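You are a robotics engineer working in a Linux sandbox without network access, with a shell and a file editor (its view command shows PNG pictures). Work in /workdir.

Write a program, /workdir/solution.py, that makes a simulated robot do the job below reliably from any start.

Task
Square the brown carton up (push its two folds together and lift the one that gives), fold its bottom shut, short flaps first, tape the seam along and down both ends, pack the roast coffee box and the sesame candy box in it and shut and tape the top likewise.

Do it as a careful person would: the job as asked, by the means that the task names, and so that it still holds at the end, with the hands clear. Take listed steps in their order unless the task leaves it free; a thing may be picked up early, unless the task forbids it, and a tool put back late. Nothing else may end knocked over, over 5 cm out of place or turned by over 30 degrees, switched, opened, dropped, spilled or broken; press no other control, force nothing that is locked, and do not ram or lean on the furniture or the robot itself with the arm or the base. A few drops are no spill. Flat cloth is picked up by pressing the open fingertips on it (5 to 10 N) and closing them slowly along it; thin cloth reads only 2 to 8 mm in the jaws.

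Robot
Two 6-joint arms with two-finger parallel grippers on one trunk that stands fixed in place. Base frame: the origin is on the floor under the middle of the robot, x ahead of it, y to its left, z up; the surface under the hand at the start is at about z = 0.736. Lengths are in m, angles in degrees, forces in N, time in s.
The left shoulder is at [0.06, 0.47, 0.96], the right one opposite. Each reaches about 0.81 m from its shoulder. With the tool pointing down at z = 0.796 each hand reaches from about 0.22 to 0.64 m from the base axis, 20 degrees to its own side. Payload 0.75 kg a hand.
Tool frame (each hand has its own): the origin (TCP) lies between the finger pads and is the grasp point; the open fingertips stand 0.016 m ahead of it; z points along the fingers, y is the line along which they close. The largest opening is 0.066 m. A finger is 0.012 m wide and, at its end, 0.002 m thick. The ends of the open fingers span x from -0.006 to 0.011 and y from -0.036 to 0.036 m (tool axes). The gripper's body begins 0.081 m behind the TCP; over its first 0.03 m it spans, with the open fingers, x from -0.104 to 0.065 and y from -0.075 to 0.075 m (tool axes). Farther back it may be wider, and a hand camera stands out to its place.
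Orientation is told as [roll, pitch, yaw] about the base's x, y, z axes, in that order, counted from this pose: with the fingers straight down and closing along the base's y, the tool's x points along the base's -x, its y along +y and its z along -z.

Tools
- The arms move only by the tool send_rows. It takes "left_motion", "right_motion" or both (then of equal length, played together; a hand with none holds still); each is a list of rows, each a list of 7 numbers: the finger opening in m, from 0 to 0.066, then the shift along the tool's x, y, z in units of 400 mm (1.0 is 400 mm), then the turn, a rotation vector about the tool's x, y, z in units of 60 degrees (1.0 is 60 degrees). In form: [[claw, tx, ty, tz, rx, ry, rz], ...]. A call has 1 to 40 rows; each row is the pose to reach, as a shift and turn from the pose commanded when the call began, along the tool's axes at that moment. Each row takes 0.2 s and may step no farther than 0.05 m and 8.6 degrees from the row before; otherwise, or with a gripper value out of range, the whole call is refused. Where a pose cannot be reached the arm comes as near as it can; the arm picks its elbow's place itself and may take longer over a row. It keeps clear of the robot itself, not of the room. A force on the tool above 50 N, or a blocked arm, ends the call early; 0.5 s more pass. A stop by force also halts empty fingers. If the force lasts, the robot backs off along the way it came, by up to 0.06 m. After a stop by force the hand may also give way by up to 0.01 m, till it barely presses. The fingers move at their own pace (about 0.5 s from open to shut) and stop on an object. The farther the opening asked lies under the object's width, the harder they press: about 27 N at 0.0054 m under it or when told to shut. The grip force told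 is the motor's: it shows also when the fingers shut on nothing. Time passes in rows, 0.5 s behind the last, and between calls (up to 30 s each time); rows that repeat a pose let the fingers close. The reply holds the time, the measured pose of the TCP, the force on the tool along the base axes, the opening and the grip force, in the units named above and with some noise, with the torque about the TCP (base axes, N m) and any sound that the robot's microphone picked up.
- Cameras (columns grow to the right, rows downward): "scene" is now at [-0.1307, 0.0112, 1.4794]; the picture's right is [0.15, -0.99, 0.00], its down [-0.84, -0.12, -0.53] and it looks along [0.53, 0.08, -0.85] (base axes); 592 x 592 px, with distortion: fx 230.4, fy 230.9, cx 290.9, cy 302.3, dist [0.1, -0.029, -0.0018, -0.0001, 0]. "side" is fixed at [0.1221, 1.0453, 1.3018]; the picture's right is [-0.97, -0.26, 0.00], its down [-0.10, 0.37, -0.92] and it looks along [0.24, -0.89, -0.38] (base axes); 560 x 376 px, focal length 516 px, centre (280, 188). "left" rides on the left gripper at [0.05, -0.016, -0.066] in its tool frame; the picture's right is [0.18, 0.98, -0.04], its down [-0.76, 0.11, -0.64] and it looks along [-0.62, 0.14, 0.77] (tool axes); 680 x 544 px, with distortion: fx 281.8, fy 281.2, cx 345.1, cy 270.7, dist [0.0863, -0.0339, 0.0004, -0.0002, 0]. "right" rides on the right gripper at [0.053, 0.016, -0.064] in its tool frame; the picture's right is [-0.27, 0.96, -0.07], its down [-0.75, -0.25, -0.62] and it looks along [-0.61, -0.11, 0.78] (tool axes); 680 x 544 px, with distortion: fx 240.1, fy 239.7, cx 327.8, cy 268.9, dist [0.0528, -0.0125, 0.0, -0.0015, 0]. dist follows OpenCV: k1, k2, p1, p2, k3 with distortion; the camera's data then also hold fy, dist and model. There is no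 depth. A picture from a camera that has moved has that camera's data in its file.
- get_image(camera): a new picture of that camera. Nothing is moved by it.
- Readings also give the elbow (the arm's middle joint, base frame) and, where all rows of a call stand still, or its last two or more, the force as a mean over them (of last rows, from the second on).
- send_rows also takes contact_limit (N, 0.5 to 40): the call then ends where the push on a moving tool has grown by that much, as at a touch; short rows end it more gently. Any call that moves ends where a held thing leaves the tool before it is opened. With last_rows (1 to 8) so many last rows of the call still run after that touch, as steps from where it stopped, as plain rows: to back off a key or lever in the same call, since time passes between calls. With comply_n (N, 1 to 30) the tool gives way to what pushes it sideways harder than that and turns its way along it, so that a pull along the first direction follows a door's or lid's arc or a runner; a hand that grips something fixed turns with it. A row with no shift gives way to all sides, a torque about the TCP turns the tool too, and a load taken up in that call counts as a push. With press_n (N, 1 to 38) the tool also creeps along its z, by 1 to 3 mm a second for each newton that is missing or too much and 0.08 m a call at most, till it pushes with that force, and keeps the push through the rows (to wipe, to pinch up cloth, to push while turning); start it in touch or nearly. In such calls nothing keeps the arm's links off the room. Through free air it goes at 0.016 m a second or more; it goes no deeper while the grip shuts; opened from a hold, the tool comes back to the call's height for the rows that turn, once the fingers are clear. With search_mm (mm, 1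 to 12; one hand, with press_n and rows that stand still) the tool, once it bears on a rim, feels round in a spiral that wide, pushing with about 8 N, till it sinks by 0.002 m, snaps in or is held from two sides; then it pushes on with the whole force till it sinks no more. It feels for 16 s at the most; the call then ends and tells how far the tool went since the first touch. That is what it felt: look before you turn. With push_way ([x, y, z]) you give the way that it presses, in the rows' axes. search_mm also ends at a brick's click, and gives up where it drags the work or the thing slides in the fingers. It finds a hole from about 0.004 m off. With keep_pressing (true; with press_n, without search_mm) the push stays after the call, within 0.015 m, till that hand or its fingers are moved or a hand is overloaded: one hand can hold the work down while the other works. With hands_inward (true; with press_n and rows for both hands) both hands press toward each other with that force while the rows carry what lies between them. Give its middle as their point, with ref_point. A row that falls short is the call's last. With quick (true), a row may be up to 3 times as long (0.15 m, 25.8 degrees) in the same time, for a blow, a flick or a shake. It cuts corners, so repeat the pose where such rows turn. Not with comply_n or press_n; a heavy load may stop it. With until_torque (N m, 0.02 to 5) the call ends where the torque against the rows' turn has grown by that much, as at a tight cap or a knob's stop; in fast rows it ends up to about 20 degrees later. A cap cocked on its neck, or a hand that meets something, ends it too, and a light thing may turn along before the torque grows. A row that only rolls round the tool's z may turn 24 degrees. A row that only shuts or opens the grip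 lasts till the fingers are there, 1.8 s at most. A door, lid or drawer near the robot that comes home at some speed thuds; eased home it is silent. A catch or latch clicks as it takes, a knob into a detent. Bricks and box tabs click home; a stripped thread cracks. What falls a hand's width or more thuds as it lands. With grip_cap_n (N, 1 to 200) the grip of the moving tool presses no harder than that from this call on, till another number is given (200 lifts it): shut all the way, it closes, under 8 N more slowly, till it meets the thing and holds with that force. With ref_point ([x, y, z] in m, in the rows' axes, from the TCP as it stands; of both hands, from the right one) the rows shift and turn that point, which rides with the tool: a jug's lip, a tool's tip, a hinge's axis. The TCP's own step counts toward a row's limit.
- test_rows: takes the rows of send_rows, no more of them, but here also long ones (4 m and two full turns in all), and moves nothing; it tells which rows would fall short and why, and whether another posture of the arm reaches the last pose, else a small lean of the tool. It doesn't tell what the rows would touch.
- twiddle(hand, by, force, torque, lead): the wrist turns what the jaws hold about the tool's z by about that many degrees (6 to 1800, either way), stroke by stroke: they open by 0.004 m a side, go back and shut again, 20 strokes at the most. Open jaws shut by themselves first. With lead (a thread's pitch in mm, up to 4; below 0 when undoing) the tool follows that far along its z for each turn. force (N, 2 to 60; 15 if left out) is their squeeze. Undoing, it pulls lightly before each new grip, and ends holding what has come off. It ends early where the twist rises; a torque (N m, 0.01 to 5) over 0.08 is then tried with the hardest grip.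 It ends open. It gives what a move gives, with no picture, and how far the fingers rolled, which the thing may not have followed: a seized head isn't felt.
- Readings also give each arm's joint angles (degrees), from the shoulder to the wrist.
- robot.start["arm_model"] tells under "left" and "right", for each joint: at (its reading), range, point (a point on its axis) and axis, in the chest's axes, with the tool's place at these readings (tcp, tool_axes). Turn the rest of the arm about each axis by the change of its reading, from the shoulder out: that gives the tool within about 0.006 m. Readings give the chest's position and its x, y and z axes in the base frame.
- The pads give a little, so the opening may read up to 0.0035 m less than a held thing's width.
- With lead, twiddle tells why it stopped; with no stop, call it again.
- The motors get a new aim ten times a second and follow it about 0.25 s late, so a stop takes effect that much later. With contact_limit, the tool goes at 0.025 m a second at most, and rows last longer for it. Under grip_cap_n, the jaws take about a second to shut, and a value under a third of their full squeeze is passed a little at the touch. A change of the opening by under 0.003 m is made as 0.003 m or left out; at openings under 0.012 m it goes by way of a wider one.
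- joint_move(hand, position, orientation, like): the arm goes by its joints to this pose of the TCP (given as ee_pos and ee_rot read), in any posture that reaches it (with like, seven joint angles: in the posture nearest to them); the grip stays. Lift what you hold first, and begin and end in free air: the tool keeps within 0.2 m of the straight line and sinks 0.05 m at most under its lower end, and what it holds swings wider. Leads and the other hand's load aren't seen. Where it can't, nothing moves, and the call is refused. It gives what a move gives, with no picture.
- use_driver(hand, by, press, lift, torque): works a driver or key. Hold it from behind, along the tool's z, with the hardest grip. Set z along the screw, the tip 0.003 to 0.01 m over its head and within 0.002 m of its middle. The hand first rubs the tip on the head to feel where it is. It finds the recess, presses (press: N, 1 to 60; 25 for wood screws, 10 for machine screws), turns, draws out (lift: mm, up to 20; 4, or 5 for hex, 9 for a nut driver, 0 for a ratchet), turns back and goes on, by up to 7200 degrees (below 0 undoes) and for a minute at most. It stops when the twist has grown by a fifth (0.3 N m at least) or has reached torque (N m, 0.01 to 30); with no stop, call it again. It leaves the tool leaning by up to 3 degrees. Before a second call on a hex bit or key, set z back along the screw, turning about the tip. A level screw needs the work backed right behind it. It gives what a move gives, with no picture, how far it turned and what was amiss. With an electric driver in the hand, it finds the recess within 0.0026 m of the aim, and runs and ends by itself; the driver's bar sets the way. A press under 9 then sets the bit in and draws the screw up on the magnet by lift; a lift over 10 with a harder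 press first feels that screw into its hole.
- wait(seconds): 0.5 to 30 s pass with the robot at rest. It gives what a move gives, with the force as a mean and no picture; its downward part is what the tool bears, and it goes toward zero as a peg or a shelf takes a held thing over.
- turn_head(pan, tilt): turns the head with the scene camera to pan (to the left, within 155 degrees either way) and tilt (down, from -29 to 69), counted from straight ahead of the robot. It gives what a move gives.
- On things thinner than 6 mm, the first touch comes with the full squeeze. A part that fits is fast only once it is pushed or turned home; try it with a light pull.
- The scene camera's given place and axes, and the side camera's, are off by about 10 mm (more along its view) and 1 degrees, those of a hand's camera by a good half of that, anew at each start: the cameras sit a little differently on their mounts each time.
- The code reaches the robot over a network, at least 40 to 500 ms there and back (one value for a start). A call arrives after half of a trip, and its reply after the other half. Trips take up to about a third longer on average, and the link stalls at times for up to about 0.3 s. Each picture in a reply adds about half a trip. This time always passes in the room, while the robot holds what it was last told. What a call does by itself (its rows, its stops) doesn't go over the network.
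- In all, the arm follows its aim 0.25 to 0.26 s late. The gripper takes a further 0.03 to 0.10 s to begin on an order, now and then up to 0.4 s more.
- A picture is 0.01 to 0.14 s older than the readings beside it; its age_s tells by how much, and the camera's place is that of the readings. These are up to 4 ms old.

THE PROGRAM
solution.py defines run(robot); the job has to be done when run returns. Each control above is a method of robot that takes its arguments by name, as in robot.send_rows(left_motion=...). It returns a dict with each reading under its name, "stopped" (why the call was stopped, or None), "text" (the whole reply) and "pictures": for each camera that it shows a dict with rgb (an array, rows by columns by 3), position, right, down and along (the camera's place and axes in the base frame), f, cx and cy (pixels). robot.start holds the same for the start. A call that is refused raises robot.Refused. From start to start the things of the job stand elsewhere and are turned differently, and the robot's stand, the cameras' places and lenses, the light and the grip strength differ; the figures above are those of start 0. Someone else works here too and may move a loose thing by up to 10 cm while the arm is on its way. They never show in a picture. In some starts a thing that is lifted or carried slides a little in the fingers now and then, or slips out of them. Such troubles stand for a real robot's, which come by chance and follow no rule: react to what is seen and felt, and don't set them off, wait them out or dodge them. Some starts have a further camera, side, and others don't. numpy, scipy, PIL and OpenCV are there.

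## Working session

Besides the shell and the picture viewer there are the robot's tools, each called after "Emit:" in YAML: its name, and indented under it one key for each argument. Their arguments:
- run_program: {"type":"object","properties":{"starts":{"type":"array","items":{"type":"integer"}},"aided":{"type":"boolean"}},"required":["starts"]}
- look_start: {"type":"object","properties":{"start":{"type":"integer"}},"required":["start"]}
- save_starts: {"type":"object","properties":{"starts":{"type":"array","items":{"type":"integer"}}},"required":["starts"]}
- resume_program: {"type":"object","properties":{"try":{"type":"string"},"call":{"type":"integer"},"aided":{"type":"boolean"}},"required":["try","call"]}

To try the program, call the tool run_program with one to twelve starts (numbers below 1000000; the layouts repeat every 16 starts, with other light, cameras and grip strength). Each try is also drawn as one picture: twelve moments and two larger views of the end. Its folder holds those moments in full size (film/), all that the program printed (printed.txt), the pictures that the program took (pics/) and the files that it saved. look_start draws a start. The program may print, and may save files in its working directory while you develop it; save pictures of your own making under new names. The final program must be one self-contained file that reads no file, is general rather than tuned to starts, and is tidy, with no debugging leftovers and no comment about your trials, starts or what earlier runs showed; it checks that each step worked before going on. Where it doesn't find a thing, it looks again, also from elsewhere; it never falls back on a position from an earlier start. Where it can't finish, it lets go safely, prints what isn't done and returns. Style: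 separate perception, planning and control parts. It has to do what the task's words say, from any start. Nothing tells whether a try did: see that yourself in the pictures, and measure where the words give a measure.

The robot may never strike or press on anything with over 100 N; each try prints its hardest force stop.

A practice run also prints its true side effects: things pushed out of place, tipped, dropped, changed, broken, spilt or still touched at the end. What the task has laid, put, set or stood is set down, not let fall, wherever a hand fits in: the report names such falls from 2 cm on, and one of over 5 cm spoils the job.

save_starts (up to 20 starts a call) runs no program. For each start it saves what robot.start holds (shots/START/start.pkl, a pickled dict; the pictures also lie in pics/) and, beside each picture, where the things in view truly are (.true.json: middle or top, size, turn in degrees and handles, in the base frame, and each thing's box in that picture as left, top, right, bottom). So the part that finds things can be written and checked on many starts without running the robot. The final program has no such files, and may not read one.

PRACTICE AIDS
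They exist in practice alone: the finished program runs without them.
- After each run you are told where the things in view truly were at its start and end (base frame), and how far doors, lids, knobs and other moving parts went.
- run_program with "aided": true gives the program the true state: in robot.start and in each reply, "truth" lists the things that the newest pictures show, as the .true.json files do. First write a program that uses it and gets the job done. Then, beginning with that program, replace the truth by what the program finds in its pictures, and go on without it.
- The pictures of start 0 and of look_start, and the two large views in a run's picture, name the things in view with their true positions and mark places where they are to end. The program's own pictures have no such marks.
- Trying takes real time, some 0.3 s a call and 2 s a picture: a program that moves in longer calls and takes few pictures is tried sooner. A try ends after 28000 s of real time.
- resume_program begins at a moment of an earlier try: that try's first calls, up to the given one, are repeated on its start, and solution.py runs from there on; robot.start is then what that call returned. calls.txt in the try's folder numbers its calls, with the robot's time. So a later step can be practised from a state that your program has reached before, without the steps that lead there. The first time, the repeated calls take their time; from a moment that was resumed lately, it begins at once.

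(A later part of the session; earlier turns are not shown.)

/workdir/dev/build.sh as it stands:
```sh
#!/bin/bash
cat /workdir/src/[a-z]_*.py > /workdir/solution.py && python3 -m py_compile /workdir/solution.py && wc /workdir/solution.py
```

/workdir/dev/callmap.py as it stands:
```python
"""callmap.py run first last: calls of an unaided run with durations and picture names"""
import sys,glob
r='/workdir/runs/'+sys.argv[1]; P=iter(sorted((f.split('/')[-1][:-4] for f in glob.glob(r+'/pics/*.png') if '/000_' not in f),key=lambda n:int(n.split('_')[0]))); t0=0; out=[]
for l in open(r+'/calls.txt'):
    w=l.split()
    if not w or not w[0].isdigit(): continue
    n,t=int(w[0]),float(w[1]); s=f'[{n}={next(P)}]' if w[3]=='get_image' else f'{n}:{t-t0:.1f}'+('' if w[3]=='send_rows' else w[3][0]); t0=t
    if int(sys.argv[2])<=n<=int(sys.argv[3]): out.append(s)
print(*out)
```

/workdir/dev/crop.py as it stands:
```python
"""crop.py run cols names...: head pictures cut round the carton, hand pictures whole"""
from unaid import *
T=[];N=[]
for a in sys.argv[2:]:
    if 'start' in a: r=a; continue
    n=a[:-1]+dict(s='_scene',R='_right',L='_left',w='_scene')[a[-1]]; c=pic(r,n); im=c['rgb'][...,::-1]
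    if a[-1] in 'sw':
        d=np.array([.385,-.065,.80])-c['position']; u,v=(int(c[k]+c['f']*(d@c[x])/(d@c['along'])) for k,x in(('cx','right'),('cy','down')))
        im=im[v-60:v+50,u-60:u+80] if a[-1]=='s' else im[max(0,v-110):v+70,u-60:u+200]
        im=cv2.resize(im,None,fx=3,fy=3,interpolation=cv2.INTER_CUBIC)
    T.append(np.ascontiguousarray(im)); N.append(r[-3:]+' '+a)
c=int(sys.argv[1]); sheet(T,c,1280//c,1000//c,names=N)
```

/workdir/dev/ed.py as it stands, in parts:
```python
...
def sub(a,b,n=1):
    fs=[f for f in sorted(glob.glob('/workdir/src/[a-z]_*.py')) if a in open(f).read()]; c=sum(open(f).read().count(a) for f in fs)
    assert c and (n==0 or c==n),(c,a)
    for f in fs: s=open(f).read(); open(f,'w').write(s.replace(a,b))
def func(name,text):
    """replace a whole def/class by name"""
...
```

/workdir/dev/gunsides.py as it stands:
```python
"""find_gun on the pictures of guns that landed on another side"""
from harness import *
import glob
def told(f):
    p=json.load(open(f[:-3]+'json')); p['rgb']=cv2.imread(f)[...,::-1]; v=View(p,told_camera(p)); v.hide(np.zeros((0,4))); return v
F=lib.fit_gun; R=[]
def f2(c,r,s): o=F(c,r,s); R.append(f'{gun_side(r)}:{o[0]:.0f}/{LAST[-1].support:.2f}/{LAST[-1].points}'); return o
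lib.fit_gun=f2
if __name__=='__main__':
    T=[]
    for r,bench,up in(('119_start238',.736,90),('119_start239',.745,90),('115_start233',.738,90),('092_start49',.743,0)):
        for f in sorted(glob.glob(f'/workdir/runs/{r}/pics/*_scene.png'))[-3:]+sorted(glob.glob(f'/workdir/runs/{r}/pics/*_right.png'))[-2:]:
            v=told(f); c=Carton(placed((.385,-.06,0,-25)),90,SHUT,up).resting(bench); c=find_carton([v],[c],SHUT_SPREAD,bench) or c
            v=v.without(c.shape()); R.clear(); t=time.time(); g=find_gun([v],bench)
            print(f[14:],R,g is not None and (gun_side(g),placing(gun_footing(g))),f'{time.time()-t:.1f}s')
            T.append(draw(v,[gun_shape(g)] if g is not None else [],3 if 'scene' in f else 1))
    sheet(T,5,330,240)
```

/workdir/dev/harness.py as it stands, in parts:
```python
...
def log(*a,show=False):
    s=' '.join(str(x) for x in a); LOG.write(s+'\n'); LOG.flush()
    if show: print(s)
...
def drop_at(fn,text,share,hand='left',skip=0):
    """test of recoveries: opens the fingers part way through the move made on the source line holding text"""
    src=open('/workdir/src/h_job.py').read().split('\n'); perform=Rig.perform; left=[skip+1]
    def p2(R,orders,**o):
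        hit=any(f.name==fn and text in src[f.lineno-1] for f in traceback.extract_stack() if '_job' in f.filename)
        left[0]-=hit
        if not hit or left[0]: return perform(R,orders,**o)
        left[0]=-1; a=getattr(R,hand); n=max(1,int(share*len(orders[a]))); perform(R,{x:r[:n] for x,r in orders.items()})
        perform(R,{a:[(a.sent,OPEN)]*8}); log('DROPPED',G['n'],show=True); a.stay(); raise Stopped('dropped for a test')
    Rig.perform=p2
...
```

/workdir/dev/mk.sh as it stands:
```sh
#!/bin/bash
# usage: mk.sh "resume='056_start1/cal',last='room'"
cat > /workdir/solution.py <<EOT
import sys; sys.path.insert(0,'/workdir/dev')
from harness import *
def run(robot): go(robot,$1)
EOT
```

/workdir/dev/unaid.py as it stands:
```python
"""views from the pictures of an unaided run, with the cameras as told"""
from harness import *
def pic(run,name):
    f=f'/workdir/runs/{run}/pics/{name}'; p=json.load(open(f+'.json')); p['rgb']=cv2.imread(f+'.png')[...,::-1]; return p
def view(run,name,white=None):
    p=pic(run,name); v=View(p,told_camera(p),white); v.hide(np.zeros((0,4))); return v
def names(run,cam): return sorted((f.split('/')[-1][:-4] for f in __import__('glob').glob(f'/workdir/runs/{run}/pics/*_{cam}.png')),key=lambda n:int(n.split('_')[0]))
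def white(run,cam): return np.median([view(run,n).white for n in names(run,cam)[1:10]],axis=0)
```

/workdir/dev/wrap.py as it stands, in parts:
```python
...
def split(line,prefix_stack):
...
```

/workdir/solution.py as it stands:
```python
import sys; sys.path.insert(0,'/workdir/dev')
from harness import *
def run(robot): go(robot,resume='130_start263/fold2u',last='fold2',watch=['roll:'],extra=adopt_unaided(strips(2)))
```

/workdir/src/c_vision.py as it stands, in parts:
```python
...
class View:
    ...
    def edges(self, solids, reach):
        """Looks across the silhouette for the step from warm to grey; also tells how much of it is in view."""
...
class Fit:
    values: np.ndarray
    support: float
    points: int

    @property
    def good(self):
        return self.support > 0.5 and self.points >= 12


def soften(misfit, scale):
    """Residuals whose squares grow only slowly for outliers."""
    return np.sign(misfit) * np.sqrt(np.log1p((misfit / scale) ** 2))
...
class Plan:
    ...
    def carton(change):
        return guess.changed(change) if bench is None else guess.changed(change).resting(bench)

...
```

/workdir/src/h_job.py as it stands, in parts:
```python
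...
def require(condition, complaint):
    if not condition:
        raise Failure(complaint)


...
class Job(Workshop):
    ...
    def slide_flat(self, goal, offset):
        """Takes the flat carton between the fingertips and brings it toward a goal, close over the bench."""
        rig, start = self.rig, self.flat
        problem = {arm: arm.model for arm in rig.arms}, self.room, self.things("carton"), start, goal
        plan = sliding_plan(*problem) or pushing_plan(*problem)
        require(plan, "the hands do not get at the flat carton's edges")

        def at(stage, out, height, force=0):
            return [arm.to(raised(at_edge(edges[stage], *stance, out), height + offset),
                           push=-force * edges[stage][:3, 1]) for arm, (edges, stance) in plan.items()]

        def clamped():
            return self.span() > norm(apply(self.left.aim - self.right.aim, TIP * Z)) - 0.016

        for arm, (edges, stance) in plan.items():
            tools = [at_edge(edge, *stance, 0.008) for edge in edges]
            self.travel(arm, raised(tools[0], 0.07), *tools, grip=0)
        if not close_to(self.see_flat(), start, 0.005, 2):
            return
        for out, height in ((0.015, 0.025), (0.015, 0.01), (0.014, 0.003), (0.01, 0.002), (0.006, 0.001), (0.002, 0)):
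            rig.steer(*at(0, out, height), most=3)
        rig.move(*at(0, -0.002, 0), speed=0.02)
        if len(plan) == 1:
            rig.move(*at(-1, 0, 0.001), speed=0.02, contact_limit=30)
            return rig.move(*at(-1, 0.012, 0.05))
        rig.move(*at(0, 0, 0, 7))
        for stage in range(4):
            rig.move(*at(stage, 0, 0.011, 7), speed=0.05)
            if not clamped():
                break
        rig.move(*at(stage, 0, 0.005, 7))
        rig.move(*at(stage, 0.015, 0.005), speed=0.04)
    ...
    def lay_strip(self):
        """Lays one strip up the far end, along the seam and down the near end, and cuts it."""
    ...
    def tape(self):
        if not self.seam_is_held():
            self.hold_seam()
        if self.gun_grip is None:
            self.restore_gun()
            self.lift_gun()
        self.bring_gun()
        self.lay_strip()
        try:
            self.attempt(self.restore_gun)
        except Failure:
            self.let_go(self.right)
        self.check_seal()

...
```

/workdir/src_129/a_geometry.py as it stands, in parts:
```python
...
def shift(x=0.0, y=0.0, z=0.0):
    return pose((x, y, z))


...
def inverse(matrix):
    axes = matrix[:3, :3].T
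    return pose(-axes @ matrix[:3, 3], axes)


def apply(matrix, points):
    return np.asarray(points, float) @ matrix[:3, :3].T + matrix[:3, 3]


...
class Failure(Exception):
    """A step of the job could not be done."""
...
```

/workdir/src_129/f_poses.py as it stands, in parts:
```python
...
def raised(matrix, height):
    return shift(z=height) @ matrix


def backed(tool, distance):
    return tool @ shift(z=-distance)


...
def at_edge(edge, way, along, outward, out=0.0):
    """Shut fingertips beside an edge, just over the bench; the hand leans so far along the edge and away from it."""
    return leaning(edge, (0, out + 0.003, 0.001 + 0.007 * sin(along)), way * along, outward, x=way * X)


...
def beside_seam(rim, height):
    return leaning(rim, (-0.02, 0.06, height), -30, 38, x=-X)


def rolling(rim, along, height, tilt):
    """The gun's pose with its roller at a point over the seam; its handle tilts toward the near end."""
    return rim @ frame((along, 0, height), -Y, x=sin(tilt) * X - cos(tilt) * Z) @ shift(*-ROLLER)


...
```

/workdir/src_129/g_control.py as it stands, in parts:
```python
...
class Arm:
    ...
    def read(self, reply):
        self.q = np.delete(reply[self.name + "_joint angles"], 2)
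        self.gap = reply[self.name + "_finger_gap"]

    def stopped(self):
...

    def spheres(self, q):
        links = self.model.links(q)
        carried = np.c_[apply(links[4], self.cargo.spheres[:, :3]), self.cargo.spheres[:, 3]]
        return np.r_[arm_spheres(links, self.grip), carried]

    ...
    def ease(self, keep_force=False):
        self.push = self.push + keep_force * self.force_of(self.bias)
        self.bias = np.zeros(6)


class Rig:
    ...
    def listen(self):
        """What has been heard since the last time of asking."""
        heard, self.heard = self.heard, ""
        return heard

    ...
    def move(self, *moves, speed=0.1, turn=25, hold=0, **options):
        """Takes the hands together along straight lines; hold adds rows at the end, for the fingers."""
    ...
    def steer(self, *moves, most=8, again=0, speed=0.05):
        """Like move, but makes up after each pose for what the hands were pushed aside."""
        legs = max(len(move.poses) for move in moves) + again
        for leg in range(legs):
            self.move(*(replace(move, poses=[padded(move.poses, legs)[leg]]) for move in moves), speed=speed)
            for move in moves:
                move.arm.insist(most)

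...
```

```bash
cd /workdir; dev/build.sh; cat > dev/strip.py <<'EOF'
"""compact trace of the strips in a run's log"""
import sys,re
for run in sys.argv[1:]:
    h=''; out=[]
    for l in open(f'/workdir/runs/{run}/log.txt'):
        if 'see_held_gun' in l or l.startswith('strip') or 'Trying' in l or 'bring_gun' in l and 'see_' in l: print(*out,sep='\n') if out else 0; out=[]; print(re.sub(r'\[\w+:.*?\] ','',l.strip(),1)[:170])
        elif 'heard' in l: h=''.join(w[0].upper() for w in l.split()[2:])
        elif 'lay_strip' in l and '] r ' in l and 'nose' in l: out.append(' '.join([l.split()[0],re.search(r'lay_strip:(\d+)',l)[1],re.search(r'lag.*?\]',l)[0],re.search(r'F\[.*?\]',l)[0],re.search(r'nose(\[.*\])',l)[1],h])); h=''
        elif 'true[' in l and out and 'true' not in out[-1]: out[-1]+=' '+re.search(r'true\[.*\]',l)[0]+' c'+re.search(r'\[.*?\]',l)[0]+re.search(r'\]\),(.*?)\)',l)[1]
EOF
python3 dev/strip.py 131_start263 2>/dev/null | sed 's/  */ /g' | head -62; cat /tmp/a.txt | cut -c1-220 | head -8
```

```text
  2849  15700 136230 /workdir/solution.py
827 see_carton [ 0.391 -0.075 0.795] h-27.3 tilt0 c91 [90 90 90 90] err [-1 0 0][0 0 0][0 0 0][0 0 0] | bbf=90 btf=90 bw=92 fbf=90 ftf=90 lbf=90 ltf=90 lw=88 rtf=90 rw
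831 see_held_gun in hand [ 4 2 -3] [ 0.6 -2.8 0.1] err [0 3 6] handle [0 2 6] sup [0.64, 0.65] 0.4s
832 738 lag[ 0 -1 1] F[-7 -2 -4] [144 -79 -21] 
833 738 lag[-1 0 1] F[-8 -4 -5] [141 0 -44] 
834 740 lag[1 1 1] F[ 9 4 -5] [125 -3 -44] true[127 -7 -49] c[ 358, -144, 794] 152.0, 90
836 742 lag[ 8 -9 1] F[10 1 -5] [112 4 -43] RSR true[125 1 -52] c[ 358, -144, 794] 152.0, 90
838 748 lag[ 8 -10 4] F[12 2 -5] [110 5 -15] true[124 3 -21] c[ 358, -144, 794] 152.0, 90
840 751 lag[ 7 -10 1] F[ 4 -2 -8] [108 5 -5] true[125 6 -12] c[ 358, -144, 794] 152.0, 90
842 751 lag[ 7 -10 1] F[ 4 -2 -9] [108 4 -1] true[125 6 -9] c[ 358, -144, 794] 152.0, 90
844 751 lag[ 8 -10 3] F[ 4 -1 -8] [108 3 0] true[126 6 -7] c[ 358, -144, 794] 152.0, 90
846 751 lag[ 7 -10 1] F[ 4 -2 -9] [108 4 4] true[126 7 -3] c[ 358, -144, 794] 152.0, 90
848 751 lag[ 9 -12 -3] F[ 3 -1 -6] [105 7 12] true[119 9 5] c[ 358, -144, 794] 152.0, 90
850 751 lag[ 11 -14 -4] F[ 1 -2 -7] [101 8 15] true[119 10 8] c[ 358, -144, 794] 152.0, 90
852 751 lag[ 13 -16 -3] F[ 2 -1 -6] [99 9 18] true[118 11 11] c[ 358, -144, 794] 152.0, 90
854 755 lag[ 14 -15 -5] F[7 4 0] [84 9 22] true[87 16 15] c[ 358, -144, 794] 152.0, 90
856 760 lag[ 9 -10 -9] F[7 4 5] [79 8 21] true[85 13 14] c[ 358, -144, 794] 152.0, 90
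858 761 lag[ 2 -4 -9] F[5 1 7] [57 6 21] true[61 13 14] c[ 358, -144, 794] 152.0, 90
860 762 lag[ 1 -3 -9] F[6 2 9] [19 6 21] SR true[23 12 14] c[ 358, -144, 794] 152.0, 90
867 770 lag[-2 0 -5] F[1 0 7] [-25 3 18] RRR true[-20 8 13] c[ 358, -144, 794] 152.0, 90
869 770 lag[ 0 0 -2] F[ 0 -6 1] [-81 0 13] R true[-71 4 13] c[ 358, -144, 794] 152.0, 90
871 770 lag[-1 0 0] F[ 0 -7 2] [-106 0 11] RR true[-98 5 12] c[ 358, -144, 794] 152.0, 90
873 773 lag[ 1 -2 -4] F[ 1 -5 4] [-112 2 4] true[-100 4 12] c[ 358, -144, 794] 152.0, 90
875 773 lag[-1 0 -2] F[ 2 -6 3] [-113 1 3] true[-99 4 12] c[ 358, -144, 794] 152.0, 90
877 773 lag[-3 0 -2] F[ 1 -6 2] [-114 1 2] true[-98 5 14] c[ 358, -144, 794] 152.0, 90
879 773 lag[-3 0 -2] F[ 1 -8 2] [-117 1 2] true[-102 5 12] c[ 358, -144, 794] 152.0, 90
881 773 lag[-3 0 -1] F[ 2 -7 3] [-120 1 1] true[-103 5 13] c[ 358, -144, 794] 152.0, 90
883 773 lag[-2 0 0] F[ 1 -7 2] [-124 1 1] true[-109 5 12] c[ 358, -144, 794] 152.0, 90
885 773 lag[-2 0 -1] F[ 1 -6 2] [-127 1 1] true[-113 4 12] c[ 358, -143, 794] 152.0, 90
887 773 lag[3 0 9] F[ 2 -8 -4] [-138 -3 -12] true[-134 3 -17] c[ 358, -144, 794] 152.0, 90
889 776 lag[-2 1 3] F[-4 3 -2] [-122 0 -21] R true[-128 6 -35] c[ 358, -144, 794] 152.0, 90
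891 778 lag[-2 -1 2] F[-7 4 -1] [-120 2 -36] RSR true[-127 7 -53] c[ 358, -143, 794] 152.0, 90
893 781 lag[-4 1 -1] F[-4 7 -6] [-118 0 -38] S true[-128 6 -52] c[ 358, -143, 794] 152.0, 90
895 787 lag[-1 2 2] F[ 0 0 -8] [-158 -42 39] 
strip 913 the seam is not taped all along
937 see_carton [ 0.392 -0.076 0.795] h-27.0 tilt0 c91 [90 90 90 90] err [0 0 0][1 0 0][1 0 0][ 0 -1 0] | bbf=90 btf=90 bw=92 fbf=90 ftf=90 lbf=90 ltf=90 lw=88 rtf=90 rw
941 see_held_gun in hand [ 4 2 -3] [ 0.3 -7.7 -0.3] err [1 3 6] handle [0 2 6] sup [0.67, 0.67] 0.4s
942 738 lag[0 0 2] F[-8 -3 -6] [145 -80 -22] 
943 738 lag[ 0 -2 0] F[-8 -4 -5] [138 0 -43] 
944 740 lag[1 1 1] F[ 9 5 -4] [124 -2 -44] true[127 -6 -49] c[ 359, -145, 794] 152.0, 90
946 742 lag[ 8 -8 0] F[12 2 -4] [113 4 -42] RSR true[126 -1 -51] c[ 359, -145, 794] 152.0, 90
948 748 lag[ 8 -10 3] F[11 3 -4] [111 4 -15] true[124 0 -21] c[ 359, -145, 794] 152.0, 90
950 751 lag[ 6 -9 0] F[ 4 -3 -9] [111 5 -4] SR true[126 0 -11] c[ 359, -145, 794] 152.0, 90
952 751 lag[ 6 -9 1] F[ 5 -2 -9] [111 5 -2] true[124 2 -9] c[ 359, -145, 794] 152.0, 90
954 751 lag[ 6 -9 1] F[ 4 -2 -9] [110 5 1] true[124 2 -6] c[ 359, -145, 794] 152.0, 90
956 751 lag[ 6 -9 0] F[ 4 -2 -7] [110 5 5] true[123 4 1] c[ 359, -145, 794] 152.0, 90
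958 751 lag[ 10 -14 -5] F[ 2 -1 -6] [104 9 13] true[118 6 7] c[ 359, -145, 794] 152.0, 90
960 751 lag[ 10 -14 -5] F[ 3 -2 -5] [103 9 16] true[118 4 9] c[ 359, -145, 794] 152.0, 90
962 751 lag[ 12 -16 -5] F[ 2 -1 -6] [100 11 19] true[112 6 13] c[ 359, -145, 794] 152.0, 90
964 755 lag[ 15 -17 -2] F[8 4 0] [82 9 20] true[84 6 14] c[ 359, -145, 794] 152.0, 90
966 760 lag[ 9 -11 -7] F[7 2 3] [79 9 20] R true[81 5 14] c[ 359, -145, 794] 152.0, 90
968 761 lag[ 2 -4 -7] F[6 4 7] [56 5 19] R true[59 1 14] c[ 359, -145, 794] 152.0, 90
970 762 lag[ 0 -3 -8] F[5 2 9] [18 6 20] R true[21 2 14] c[ 359, -145, 794] 152.0, 90
977 770 lag[-4 2 -6] F[ 1 -1 5] [-24 2 18] RRR true[-20 -1 13] c[ 359, -145, 794] 152.0, 90
979 770 lag[-3 0 -1] F[ 2 -6 0] [-78 1 13] R true[-69 -1 13] c[ 359, -145, 794] 152.0, 90
981 770 lag[-1 0 0] F[ 1 -7 1] [-105 -1 10] RR true[-96 -3 13] c[ 359, -145, 794] 152.0, 90
983 773 lag[ 1 -1 -4] F[ 1 -6 4] [-112 2 3] true[-99 -2 13] c[ 359, -145, 794] 152.0, 90
985 773 lag[-1 -1 -3] F[ 0 -6 2] [-113 2 3] true[-98 -3 13] c[ 359, -145, 794] 152.0, 90
987 773 lag[-3 1 -2] F[ 2 -8 2] [-114 1 2] true[-97 -1 14] c[ 359, -145, 794] 152.0, 90
989 773 lag[-1 0 -1] F[ 2 -7 2] [-118 0 1] true[-101 -2 13] c[ 359, -145, 794] 152.0, 90
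991 773 lag[-3 1 -1] F[ 1 -6 1] [-120 0 2] true[-104 -2 13] c[ 359, -145, 794] 152.0, 90
993 773 lag[-3 0 -1] F[ 1 -8 1] [-123 0 1] true[-107 -2 13] c[ 359, -145, 794] 152.0, 90
995 773 lag[-3 0 -1] F[ 2 -7 1] [-126 1 1] true[-109 -2 13] c[ 359, -145, 794] 152.0, 90
120_start233/v633_gun.pkl [ 439 -219  784] 90 back 16 ([0.45, 0.82], 0.81, 0.81) ['plate:-0/0.22/32', 'belly:0/0.45/80', 'hub:0/0.25/37', 'back:15715/0.81/128', 'nose:-0/0.41/55', 'back:15716/0.81/128']
123_start86/v629_gun.pkl [ 614 -287  808] 90 nose 58 ([0.68], 0.68, 0.62) ['plate:-0/0.35/29', 'belly:-0/0.39/30', 'hub:-0/0.54/27', 'back:-0/0.32/17', 'nose:244/0.62/54']
123_start86/v633_gun.pkl [ 614 -287  808] 90 False 9000 ([0.45, 0.03], 0.04, 0.17) ['plate:-0/0.17/30', 'belly:-0/0.23/35', 'hub:-0/0.28/26', 'back:-0/0.19/29', 'nose:-0/0.27/54', 'nose:-0/0.28/55']
123_start86/v638_gun.pkl [ 614 -287  808] 90 nose 59 ([0.69], 0.69, 0.64) ['plate:-0/0.38/30', 'belly:-0/0.38/30', 'hub:-0/0.52/26', 'back:-0/0.37/19', 'nose:249/0.64/58']
123_start86/v642_gun.pkl [ 614 -287  808] 90 False 9000 ([0.45, 0.03], 0.05, 0.16) ['plate:-0/0.16/29', 'belly:-0/0.21/32', 'hub:-0/0.30/27', 'back:-0/0.14/22', 'nose:-0/0.29/58', 'nose:-0/0.27/54']
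123_start86/v647_gun.pkl [ 614 -287  808] 90 nose 59 ([0.68], 0.68, 0.6) ['plate:-0/0.39/32', 'belly:-0/0.38/29', 'hub:-0/0.54/27', 'back:-0/0.35/18', 'nose:235/0.60/55']
123_start86/v651_gun.pkl [ 614 -287  808] 90 False 9000 ([0.45, 0.03], 0.04, 0.16) ['plate:-0/0.16/28', 'belly:-0/0.19/29', 'hub:-0/0.30/27', 'back:-0/0.14/23', 'nose:-0/0.26/51', 'nose:-0/0.27/55']
123_start88/v394_gun.pkl [ 547 -122  759] 0 False 9000 ([0.04, 0], 0.04, 0.32) ['plate:0/0.32/7', 'belly:-0/0.70/39', 'hub:0/0.00/0', 'back:-0/0.40/17', 'nose:0/0.34/12', 'plate:-0/0.00/0']
```

```bash
cd /workdir; tail -n +9 /tmp/a.txt | cut -c1-160 | head -4; cat > dev/rips.py <<'EOF'
"""what was heard in each stage of the strips"""
import sys,re,glob,collections
for f in sorted(glob.glob('/workdir/runs/*/log.txt')):
    if not int(sys.argv[1])<=int(f[14:17])<=int(sys.argv[2]): continue
    L=open(f).read().split('\n'); S=[i for i,l in enumerate(L) if 'see_held_gun' in l]
    for i in S:
        G=collections.OrderedDict();h=''; X={}
        for l in L[i+1:i+190]:
            if 'heard' in l: h=''.join(w[0].upper() for w in l.split()[2:])
            elif 'roll:' in l and '] r ' in l and 'nose' in l:
                k=re.search(r'(?:lay_strip|climb\w*|seam\w*|cut\w*):(\d+)',l)[1]; G[k]=G.get(k,'')+(h or '.'); h=''; X[k]=re.search(r'nose\[(.*)\]',l)[1].split(); top=int(re.search(r'\] r \[(.*?)\]',l)[1].split()[2])-int(X[k][2])<1060 if len(G)==1 else top
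            elif 'see_' in l: break
        if len(G)>3: print(f[14:-8].replace('_start',' '),'top' if top else 'bot',list(X.values())[1][0],'|'.join(G.values()))
EOF
python3 dev/rips.py 102 131 | awk '{printf "%-72s", $0; if (NR%2==0) print ""}'
```

```text
123_start94/v729_gun.pkl [ 512 -584  762] 176 False 9000 ([0.54, 0.08], 0.12, 0.26) ['plate:-0/0.26/60', 'belly:-0/0.17/39', 'hub:-0/0.62/104', 'back:-0/0.13/26
123_start94/v738_gun.pkl [ 512 -584  762] 176 False 9000 ([0.53, 0.09], 0.13, 0.25) ['plate:-0/0.25/57', 'belly:-0/0.20/45', 'hub:-0/0.63/104', 'back:-0/0.12/25
123_start94/v747_gun.pkl [ 512 -584  762] 176 False 9000 ([0.53, 0.08], 0.12, 0.26) ['plate:-0/0.26/59', 'belly:-0/0.19/41', 'hub:-0/0.77/97', 'back:-0/0.12/24'
Counter({np.True_: 498, np.False_: 11})
102 74 bot 118 .|R|R|.R..|.|R|R|R|RRRRRRR|......|R|R|.S                 102 74 top 119 .|R|R|.R..|.|R|R|R|RRRRR|......|R|.|RS                   
102 75 bot 121 .|R|R|..R.|.|R|R|R|RRRRRR|.....|R|.|RS                   102 75 top 121 .|R|R|.R..|.|R|R|R|RRRRRR|....|R|.|RS                    
102 76 bot 117 .|R|R|.R...|.|R|R|RR|RRRRRR|......|R|R|S                 102 77 bot 118 .|R|R|.R.|.|R|R|R|RRRRRR|.......|R|R|S                   
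102 77 top 117 .|R|R|..R..|.|R|R|R|RRRRRR|........|R|R|S                102 78 bot 117 .|R|R|R.R..|.|R|R|R|RRRRRRR|......|R|.|RS                
102 78 top 120 .|R|R|..R..|R|.|R|R|RRRRRR|......|R|.|RS                 102 79 bot 121 .|R|R|R..|.|R|R|R|RRRRRR|.....|R|.|RS                    
102 79 top 121 .|R|R|.R.|.|R|R|R|RRRRRRR|.....|R|.|RS                   102 80 bot 118 .|R|R|.R..|.|R|R|R|RRRRRRR|......|R|.|.S                 
102 80 bot 119 .|R|R|R..R..|.|.|R|R|RRRRRRR|........|R|.|RS             102 80 bot 118 .|R|R|..R...|.|R|R|R|RRRRRRR|......|R|.|RRS              
102 80 bot 118 .|R|R|..R..|.|R|R|R|RRRRRRR|......|R|.|RRS               102 81 bot 120 .|R|R|..R..|.|R|R|R|RRRRRRR|......|R|.|RS                
102 81 top 119 .|R|R|..R..|.|R|R|R|RRRRRRR|......|R|.|RS                102 83 bot 116 R|.|R|.R....|R|.|R|R|RRRRRR|......|R|R|S                 
102 83 top 115 .|R|R|...R.|R|R|R|R|RRRRR|......|R|R|SRS                 102 84 bot 116 .|R|R|...R..|.|R|R|R|RRRRRRR|.......|R|R|.S              
102 84 top 118 .|R|R|..R..|.|.|R|R|RRRRRRR|........|R|R|S               102 85 bot 115 .|R|R|R..R...|.|R|R|R|RRRRRR|......|R|R|S                
102 85 top 114 .|R|R|..R..|.|R|R|R|RRRRRR|.......|R|.|SRS               110 76 bot 117 .|R|R|.R.|R|.|R|RR|RRRRR|.....|R|R|S                     
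110 76 top 115 .|R|R|..R.|R|.|R|R|RRRRRR|......|R|R|S                   110 80 bot 120 .|R|R|.R.|.|.|RR|R|RRRRRRR|....|R|.|.S                   
110 80 top 121 .|R|R|.R..|.|R|R|R|RRRRRRR|.....|R|.|.S                  110 82 bot 102 .|.R|R|R..R...|.|R|R|R|RRRRRRR|........|R|R|S            
110 82 top 110 .|R|.|...R...|.|R|R|R|RRRRR|........|R|R|SRS             110 86 bot 121 .|R|R|.R.|.|R|R|R|RRRRR|....|R|R|.S                      
110 86 top 121 .|R|R|..R|R|.|R|R|RRRRRR|....|R|.|RS                     110 87 bot 121 .|R|R|...R.|.|R|R|R|RRRRRR|.....|R|.|.S                  
110 87 top 122 .|R|R|.R.|R|.|R|RR|RRRRRR|...|R|R|.S                     110 88 bot 121 .|R|R|.R|R|.|R|R|RRRRR|...|R|R|.S                        
110 88 top 121 .|R|R|..R.|R|.|R|R|RRRRRR|.....|R|.|RS                   110 89 bot 115 .|R|R|R..|R|.|R|RR|RRRRR|.....|R|.|S                     
110 89 top 114 .|R|R|.R..|.|R|R|R|RRRRRR|......|R|R|S                   110 90 bot 115 .|R|R|..R...|.|R|R|RR|RRRRR|.....|R|R|S                  
110 90 top 115 .|R|.|R.R.|R|.|R|R|RRRRRR|......|R|R|S                   110 91 bot 118 .|R|R|R.|.|.|R|R|RRRRR|....|R|R|.S                       
110 91 top 120 .|R|R|..R..|.|R|R|RR|RRRRRR|.......|R|R|.S               110 92 bot 120 .|R|R|R.|.|R|R|R|RRRRR|..|R|R|.S                         
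110 92 top 123 .|R|R|..R.|R|.|R|R|RRRRRR|.....|R|R|.S                   110 93 bot 115 .|R|R|R.....|.|.|R|R|RRRRRR|......|.|R|S                 
110 93 top 113 .|R|R|R....|R|R|R|R|RRRRRR|.......|.|RSR|S               110 94 bot 121 .|R|R|R.|.|.|R|R|RRRR|....|R|.|.S                        
110 94 top 122 .|R|R|R.|R|.|R|RR|RRRRR|...|R|R|.S                       113 214 bot 120 .|R|R|..R.|.|R|R|R|RRRRRR|.....|R|R|S                   
115 231 bot 118 .|R|R|..R...|.|R|R|R|RRRRRRR|.....|R|.|.S               115 231 top 119 .|R|R|..R.|.|R|R|R|RRRRRRR|......|R|.|.S                
115 232 bot 120 .|R|R|.R..|.|R|R|R|RRRRRR|.....|R|.|RS                  115 233 bot 121 .|R|R|R..|.|R|R|R|RRRRRR|.....|R|R|S                    
120 233 top 120 .|R|R|..R.|R|.|R|R|RRRRRR|......|R|R|.S                 125 250 bot 121 .|R|R|R..|.|R|R|R|RRRRRR|......|R|R|.S                  
125 250 top 122 .|R|R|.R..|.|R|R|RR|RRRRRR|.....|R|R|.S                 125 252 bot 120 .|R|R|..R..|.|R|R|R|RRRRRRR|......|R|.|RS               
125 252 top 121 .|R|R|..R..|.|R|R|R|RRRRRR|......|R|R|RS                128 259 bot 117 .|R|.|R..R.|.|R|R|R|RRRRRRR|......|R|R|S                
128 259 top 115 .|R|R|R.R..|.|R|R|RR|RRRRR|........|R|RSR|S             130 263 bot 113 .|R|.|..RR....|.|R|R|R|RRRRRRR|........|.|R|S           
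130 263 top 115 .|R|.|R......|.|R|R|R|RRRRRRR|.........|.|RSR|S         130 264 bot 120 .|R|R|R.R.|.|R|R|R|RRRRRRR|......|R|R|.S                
130 264 top 118 .|R|R|..R...|.|R|R|RR|RRRRRR|......|R|R|S               130 268 bot 120 .|R|R|R...|.|R|R|R|RRRRRR|......|R|R|.S                 
130 268 top 120 .|R|R|.R..|.|R|R|RR|RRRRRR|......|R|R|.S                130 271 bot 117 .|R|R|..R....|.|R|R|R|RRRRRRR|.......|R|R|S             
131 263 top 112 .|RSR|.|.......|.|.|.|SR|RRRRRR|........|R|RSR|S        131 263 top 113 .|RSR|.|SR......|.|R|R|R|RRRRRR|.........|.|RSR|S       
```

```bash
cd /workdir; cat > dev/across.py <<'EOF'
import sys,re,glob,collections,numpy as np
A=[];E=[]
for f in sorted(glob.glob('/workdir/runs/*/log.txt')):
    if not int(sys.argv[1])<=int(f[14:17])<=int(sys.argv[2]): continue
    L=open(f).read().split('\n'); S=[i for i,l in enumerate(L) if 'see_held_gun' in l]
    for i in S:
        X={}
        for l in L[i+1:i+190]:
            if 'roll:' in l and '] r ' in l and 'nose' in l: X[re.search(r'lay_strip:(\d+)',l)[1]]=list(map(int,re.search(r'nose\[(.*)\]',l)[1].split()))
            elif 'see_' in l: break
        e=re.search(r'err \[(.*?)\] handle \[(.*?)\]',L[i])
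        if len(X)==13 and e: A.append(list(X.values())); E.append([list(map(int,e[k].split())) for k in(1,2)])
A=np.array(A);E=np.array(E); np.set_printoptions(precision=1,suppress=True,linewidth=200); print(len(A))
for k in range(3): print('xyz'[k]); print(np.percentile(A[:,:,k],(0,50,100),axis=0))
print('held err across',np.percentile(E[:,0]@(.42,.91,0),(0,10,50,90,100)),'along',np.percentile(E[:,0]@(.91,-.42,0),(0,10,50,90,100)),'z',np.percentile(E[:,0,2],(0,10,50,90,100)))
EOF
python3 dev/across.py 113 131; cd dev; mkdir -p /tmp/old; sed 's#/workdir/src/#/workdir/src_129/#' lib.py > /tmp/old/lib.py; cp harness.py gunsides.py guntrue.py /tmp/old/; cd /tmp/old; timeout 550 python3 guntrue.py 123 123 | cut -c1-70 | head -12
```

```text
21
x
[[ 123.  112.  110.   87.   76.   73.   52.   13. -108. -141. -131. -130. -132.]
 [ 125.  120.  118.  100.   80.   76.   55.   17. -105. -134. -123. -121. -119.]
 [ 128.  122.  122.  110.   84.   79.   59.   19. -103. -130. -120. -116. -115.]]
y
[[-4. -2. -1.  5.  5.  5.  1.  0. -1. -6. -2. -2. -3.]
 [-2.  0.  2. 11.  9.  7.  3.  3.  0. -4.  0.  1. -1.]
 [-1.  4.  5. 15. 12.  9.  6.  6.  2. -2.  1.  3.  0.]]
z
[[-45. -46. -17.  12.  12.  13.  12.  13.   8. -13. -24. -38. -41.]
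 [-44. -44. -15.  15.  15.  16.  15.  15.  11. -12. -22. -36. -39.]
 [-42. -42.  -9.  19.  22.  21.  21.  21.  15.  -8. -20. -35. -38.]]
held err across [0.9 1.4 3.1 5.5 6.2] along [-2.5 -1.8  0.1  2.4  3.8] z [-3. -2.  1.  3.  6.]
123_start80/v536_gun.pkl [ 387 -469  764] 176 False 9000 ([0.16], 0.16
123_start86/v629_gun.pkl [ 614 -287  808] 90 nose 60 ([0.67], 0.67, 0.
123_start86/v633_gun.pkl [ 614 -287  808] 90 False 9000 ([0.41, 0.04],
123_start86/v638_gun.pkl [ 614 -287  808] 90 nose 58 ([0.66], 0.66, 0.
123_start86/v642_gun.pkl [ 614 -287  808] 90 False 9000 ([0.41, 0.04],
123_start86/v647_gun.pkl [ 614 -287  808] 90 nose 59 ([0.67], 0.67, 0.
123_start86/v651_gun.pkl [ 614 -287  808] 90 False 9000 ([0.45, 0.03],
123_start88/v394_gun.pkl [ 547 -122  759] 0 False 9000 ([0.04, 0], 0.0
123_start94/v729_gun.pkl [ 512 -584  762] 176 False 9000 ([0.53, 0.08]
123_start94/v738_gun.pkl [ 512 -584  762] 176 False 9000 ([0.53, 0.08]
123_start94/v747_gun.pkl [ 512 -584  762] 176 False 9000 ([0.53, 0.08]
Counter({np.True_: 127, False: 11})
```

```bash
cd /workdir/dev; python3 - <<'EOF'
from ed import *
func('lay_strip','''
    def gun_tool(self, along, height, tilt=0, across=0.0):
        return rolling(self.carton.rim @ shift(y=across), along, height, tilt) @ self.gun_grip

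    def roll(self, along, height, tilt, ahead=0, down=0, across=0.0):
        """Takes the roller to a point, pushing toward the far end and downward, and tells where it has got to."""
        right, rim = self.right, self.carton.rim
        tool = self.gun_tool(along, height, tilt, across)
        self.rig.move(right.to(tool, push=ahead * rim[:3, 0] - down * Z), speed=0.035)
        return apply(inverse(rim) @ right.pose, right.cargo.nose)

    def tape_far_end(self):
        """Rolls up the wall and over its edge, allowing for the grip's give and for the arm's drift to the left."""
        rig, wall, across = self.rig, END + ROLLER_RADIUS, -0.006
        rig.listen()
        way = self.gun_tool(0.145, -0.02, across=-0.08), self.gun_tool(0.14, -TAIL)
        rig.steer(self.right.to(*way), most=2, speed=0.08)
        require("thud" not in rig.listen(), "the tape gun has slid in the hand")
        self.roll(wall, -TAIL, 0)
        for force in (6, 8, 10):
            pressed = self.roll(wall, -TAIL, 0, -force)[0]
            if "rip" in rig.listen():
                break
        else:
            raise Failure("the tape does not take")
        self.right.ease()
        give = np.clip(wall - pressed - 0.005, 0, 0.008)
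        on_wall = self.roll(wall - give, -0.012, 6, -force, across=across / 3)[0]
        for height in np.arange(-0.004, 0.03, 0.003):
            roller = self.roll(wall - 0.004 - give / 2, height, 6, -force, across=across)
            if roller[0] < on_wall - 0.009:
                break
        for height in max(height, roller[2] - 0.002) + np.arange(0, 0.013, 0.003):
            if self.roll(0.108 - give / 2, height, 6, -5, across=across)[0] < on_wall - 0.014:
                return self.roll(0.095, ROLLER_RADIUS, 6, -4, 4, across)
        raise Failure("the roller is caught at the carton's edge")

    def tape_seam(self):
        """Rolls along the seam; once the tape holds the flaps, the left hand makes way and presses beside it."""
        rig, left, rim = self.rig, self.left, self.carton.rim
        self.roll(0.06, ROLLER_RADIUS, 5, -2, 8, across=-0.002)
        self.roll(0.02, ROLLER_RADIUS, 5, -2, 12, across=-0.002)
        require("rip" in rig.listen(), "the tape does not unwind")
        rig.move(left.to(push=0))
        rig.move(left.to(raised(left.aim, 0.03)))
        rig.move(left.to(shift(*0.07 * rim[:3, 1]) @ left.aim, beside_seam(rim, 0.025), grip=0))
        rig.move(left.to(beside_seam(rim, 0.005)), speed=0.06)
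        rig.move(left.to(push=-25 * Z))
        self.roll(-0.03, ROLLER_RADIUS, 25, down=6)
        self.roll(-0.08, ROLLER_RADIUS, 45, down=6)

    def tape_near_end(self):
        """Rolls over the edge and down the wall, and tips the gun until its blade has cut the tape."""
        rig, wall = self.rig, -END - ROLLER_RADIUS
        on_top = self.roll(-0.105, ROLLER_RADIUS, 58, down=6)[2]
        for along in np.arange(-0.111, -0.14, -0.003):
            if self.roll(along, 0, 58, down=6)[2] < on_top - 0.015:
                break
        wall = np.clip(self.roll(wall, -0.02, 58, 4.5)[0], wall, wall + 0.008)
        self.roll(wall, -0.035, 58, 6)
        rig.listen()
        for tilt in (45, 40, 35, 30):
            self.roll(wall, -0.039, tilt, 4)
            if "snap" in rig.listen():
                break
        else:
            raise Failure("the tape was not cut")
        away = self.gun_tool(-0.15, 0.01 - TAIL, tilt), self.gun_tool(-0.16, 0.04, tilt, -0.04)
        rig.move(self.right.to(*away, push=0), speed=0.05)
        rig.move(self.left.to(push=0))
        rig.move(self.left.to(backed(self.left.aim, 0.1)))
''')
sub("        self.lay_strip()\n","        self.tape_far_end()\n        self.tape_seam()\n        self.tape_near_end()\n")
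sub('''        self.gap = reply[self.name + "_finger_gap"]
''','''        self.gap, self.force = reply[self.name + "_finger_gap"], reply[self.name + "_ft_force"]
''')
sub('''        require(plan, "the hands do not get at the flat carton's edges")
''','''        require(plan, "the hands do not get at the flat carton's edges")
        offsets = dict.fromkeys(plan, offset)
''')
sub("at_edge(edges[stage], *stance, out), height + offset),","at_edge(edges[stage], *stance, out), height + offsets[arm]),")
sub('''            rig.steer(*at(0, out, height), most=3)
''','''            rig.steer(*at(0, out, height), most=3)
            for arm in plan:
                offsets[arm] += 0.002 * arm.grounded
''')
sub('''    def spheres(self, q):
        links = self.model.links(q)
''','''    @property
    def grounded(self):
        return self.force[2] > 12

    def spheres(self, q):
        links = self.model.links(q)
''')
EOF
sed -i "s/lay_strip|climb/lay_strip|tape_\\\\w*|climb/" rips.py; sed -i "s/r'lay_strip:/r'(?:lay_strip|tape_\\\\w+):/; s/elif 'lay_strip' in l and/elif ('lay_strip' in l or 'tape_' in l) and/" strip.py across.py; grep -n "tape_" rips.py strip.py across.py | cut -c1-120
cd ../runs; grep -h "^done" 130_start263/log.txt 130_start268/log.txt | tr '\n' ' '; echo; grep -l "came down" */log.txt | tr '\n' ' '; for r in $(grep -l "came down" 1[12]*/log.txt); do grep -B5 "came down" $r | grep -v "^--" | sed 's/\[[a-z_]*:[^ ]*\] //' | cut -c1-150; done | head -40
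```

```text
rips.py:11:                k=re.search(r'(?:lay_strip|tape_\w*|climb\w*|seam\w*|cut\w*):(\d+)',l)[1]; G[k]=G.get(k,'')+(
strip.py:8:        elif ('lay_strip' in l or 'tape_' in l) and '] r ' in l and 'nose' in l: out.append(' '.join([l.split
across.py:9:            if 'roll:' in l and '] r ' in l and 'nose' in l: X[re.search(r'(?:lay_strip|tape_\w+):(\d+)',l)[
done cal: call 60 t=102 done places: call 67 t=112 done room1: call 117 t=188 done room: call 209 t=342 done lay: call 251 t=410 done recal: call 318 t=539 done open: call 344 t=575 done stand: call 361 t=606 done square: call 378 t=646 done fold: call 475 t=798 done tape: call 591 t=988 done turn: call 613 t=1028 done splay: call 631 t=1072 done coffee: call 670 t=1133 done candy: call 705 t=1187 done fold2: call 799 t=1323 done tape2: call 879 t=1460 done park: call 884 t=1467 done cal: call 60 t=114 done places: call 67 t=125 done room1: call 90 t=165 done room: call 113 t=202 done lay: call 203 t=352 done recal: call 269 t=481 done open: call 294 t=520 done stand: call 311 t=554 done square: call 328 t=596 done fold: call 425 t=758 done tape: call 496 t=890 done turn: call 517 t=933 done splay: call 535 t=981 done coffee: call 612 t=1107 done candy: call 647 t=1166 done fold2: call 741 t=1315 done tape2: call 814 t=1452 done park: call 819 t=1462 
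076_start3/log.txt 077_start0/log.txt 077_start11/log.txt 083_start38/log.txt 088_start36/log.txt 092_start51/log.txt 092_start56/log.txt 094_start59/log.txt 
```

```bash
cd /workdir/dev; ./mk.sh "resume='130_start263/fold2u',last='fold2',watch=['roll:'],extra=adopt_unaided(strips(3))"; python3 callmap.py 129_start268 500 605; python3 crop.py 3 129_start268 562L 576L 590L 624L 638L 575s
```

```text
500:2.5 501:1.3w [502=535_scene] 503:9.0 504:6.0 505:1.3w [506=539_scene] [507=540_left] [508=541_right] 509:1.7 510:1.4 511:1.4 512:5.4 513:10.8w 514:1.6 515:2.1 516:1.6 517:1.6 518:1.2w [519=552_scene] 520:1.6w [521=554_scene] 522:3.7 523:3.8 524:1.3w [525=558_scene] 526:3.7 527:1.3w [528=561_scene] [529=562_left] 530:2.0 531:1.7 532:1.0 533:2.0 534:1.0 535:2.0 536:3.4 537:1.4 538:1.3w [539=572_scene] 540:3.7 541:1.3w [542=575_scene] [543=576_left] 544:2.0 545:1.8 546:1.0 547:2.0 548:0.9 549:2.1 550:3.4 551:1.4 552:1.3w [553=586_scene] 554:3.6 555:1.3w [556=589_scene] [557=590_left] 558:2.0 559:1.7 560:1.2 561:4.0 562:1.8 563:1.8 564:1.8 565:1.4 566:1.1 567:4.7 568:1.2w [569=602_scene] 570:1.4 571:1.6 572:1.6 573:1.6 574:1.4 575:1.2 576:1.5 577:1.0 578:1.6 579:1.0 580:3.6 581:1.2w [582=615_scene] 583:5.9 584:1.3w [585=618_left] 586:1.5w [587=620_scene] 588:4.6 589:1.3w [590=623_scene] [591=624_left] 592:2.0 593:1.8 594:1.0 595:2.0 596:1.0 597:2.0 598:3.0 599:1.4 600:1.3w [601=634_scene] 602:3.2 603:1.3w [604=637_scene] [605=638_left]
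```

Emit:
resume_program:
  try: "129_start263"
  call: 758
  aided: true

```text
start 263: the program ran to its end; ended at 1609 s after 282 calls; force stops 0; side effects: none; picture: runs/132_start263/film.png
truly, at the start (base frame, m): brown carton middle [0.405, -0.184, 0.744], turned -79.0 degrees; roast coffee box middle [0.41, 0.041, 0.774], turned -62.0 degrees; brown carton inside top [0.361, -0.193, 0.821], turned -79.0 degrees; sesame candy box middle [0.589, -0.058, 0.764], turned -98.0 degrees; brown carton left wall middle [0.398, -0.15, 0.751], turned to 2.0 degrees (shut 90.0, open 0.0); brown carton back wall middle [0.433, -0.332, 0.753], turned to 178.0 degrees (shut 90.0, open 0.0); brown carton left bottom flap middle [0.315, -0.166, 0.751], turned to 0.0 degrees (shut 90.0, open 0.0); brown carton left top flap middle [0.482, -0.134, 0.751], turned to 0.0 degrees (shut 90.0, open 0.0); brown carton back top flap middle [0.52, -0.315, 0.753], turned to 0.0 degrees (shut 90.0, open 0.0); brown carton back bottom flap middle [0.346, -0.348, 0.753], turned to 0.0 degrees (shut 90.0, open 0.0); brown carton front bottom flap middle [0.318, -0.201, 0.744], turned to 0.0 degrees (shut 90.0, open 0.0); brown carton front top flap middle [0.492, -0.168, 0.744], turned to 0.0 degrees (shut 90.0, open 0.0); red tape gun middle [0.482, -0.599, 0.771], turned -38.0 degrees; carton leaflet middle [0.807, -0.316, 0.875], turned -95.0 degrees
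truly, at the end (base frame, m): brown carton middle [0.365, -0.153, 0.795], turned 152.0 degrees; red tape gun middle [0.514, -0.629, 0.771], turned -49.0 degrees
truly, parts that move: brown carton left wall turns from 90 (shut) to 0 (open) degrees: 2 at the start, 2 to 88.4 on the way, 88.4 at the end; brown carton back wall turns from 90 (shut) to 0 (open) degrees: 178 at the start, 91.6 to 178 on the way, 91.6 at the end; brown carton left bottom flap turns from 90 (shut) to 0 (open) degrees: 0 at the start, 0 to 89.7 on the way, 89.7 at the end; brown carton left top flap turns from 90 (shut) to 0 (open) degrees: 0 at the start, 0 to 90 on the way, 90 at the end; brown carton back top flap turns from 90 (shut) to 0 (open) degrees: 0 at the start, 0 to 90.3 on the way, 90.3 at the end; brown carton back bottom flap turns from 90 (shut) to 0 (open) degrees: 0 at the start, 0 to 90 on the way, 90 at the end; brown carton front bottom flap turns from 90 (shut) to 0 (open) degrees: 0 at the start, 0 to 90 on the way, 90 at the end; brown carton front top flap turns from 90 (shut) to 0 (open) degrees: 0 at the start, 0 to 90.3 on the way, 90.3 at the end
resumed dq [np.float64(84.3), np.float64(0.4)]
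reached  799 1323.4
STOP 825 lift_gun:680<tape:810 stopped in row 8 (right hand): the held thing left the tool; the commanded pose is now the measured one
strip 826 stopped in row 8 (right hand): the held thing left the tool; the commanded pose is now the measured one
strip 958 the far end is not taped
strip ok 1081
```

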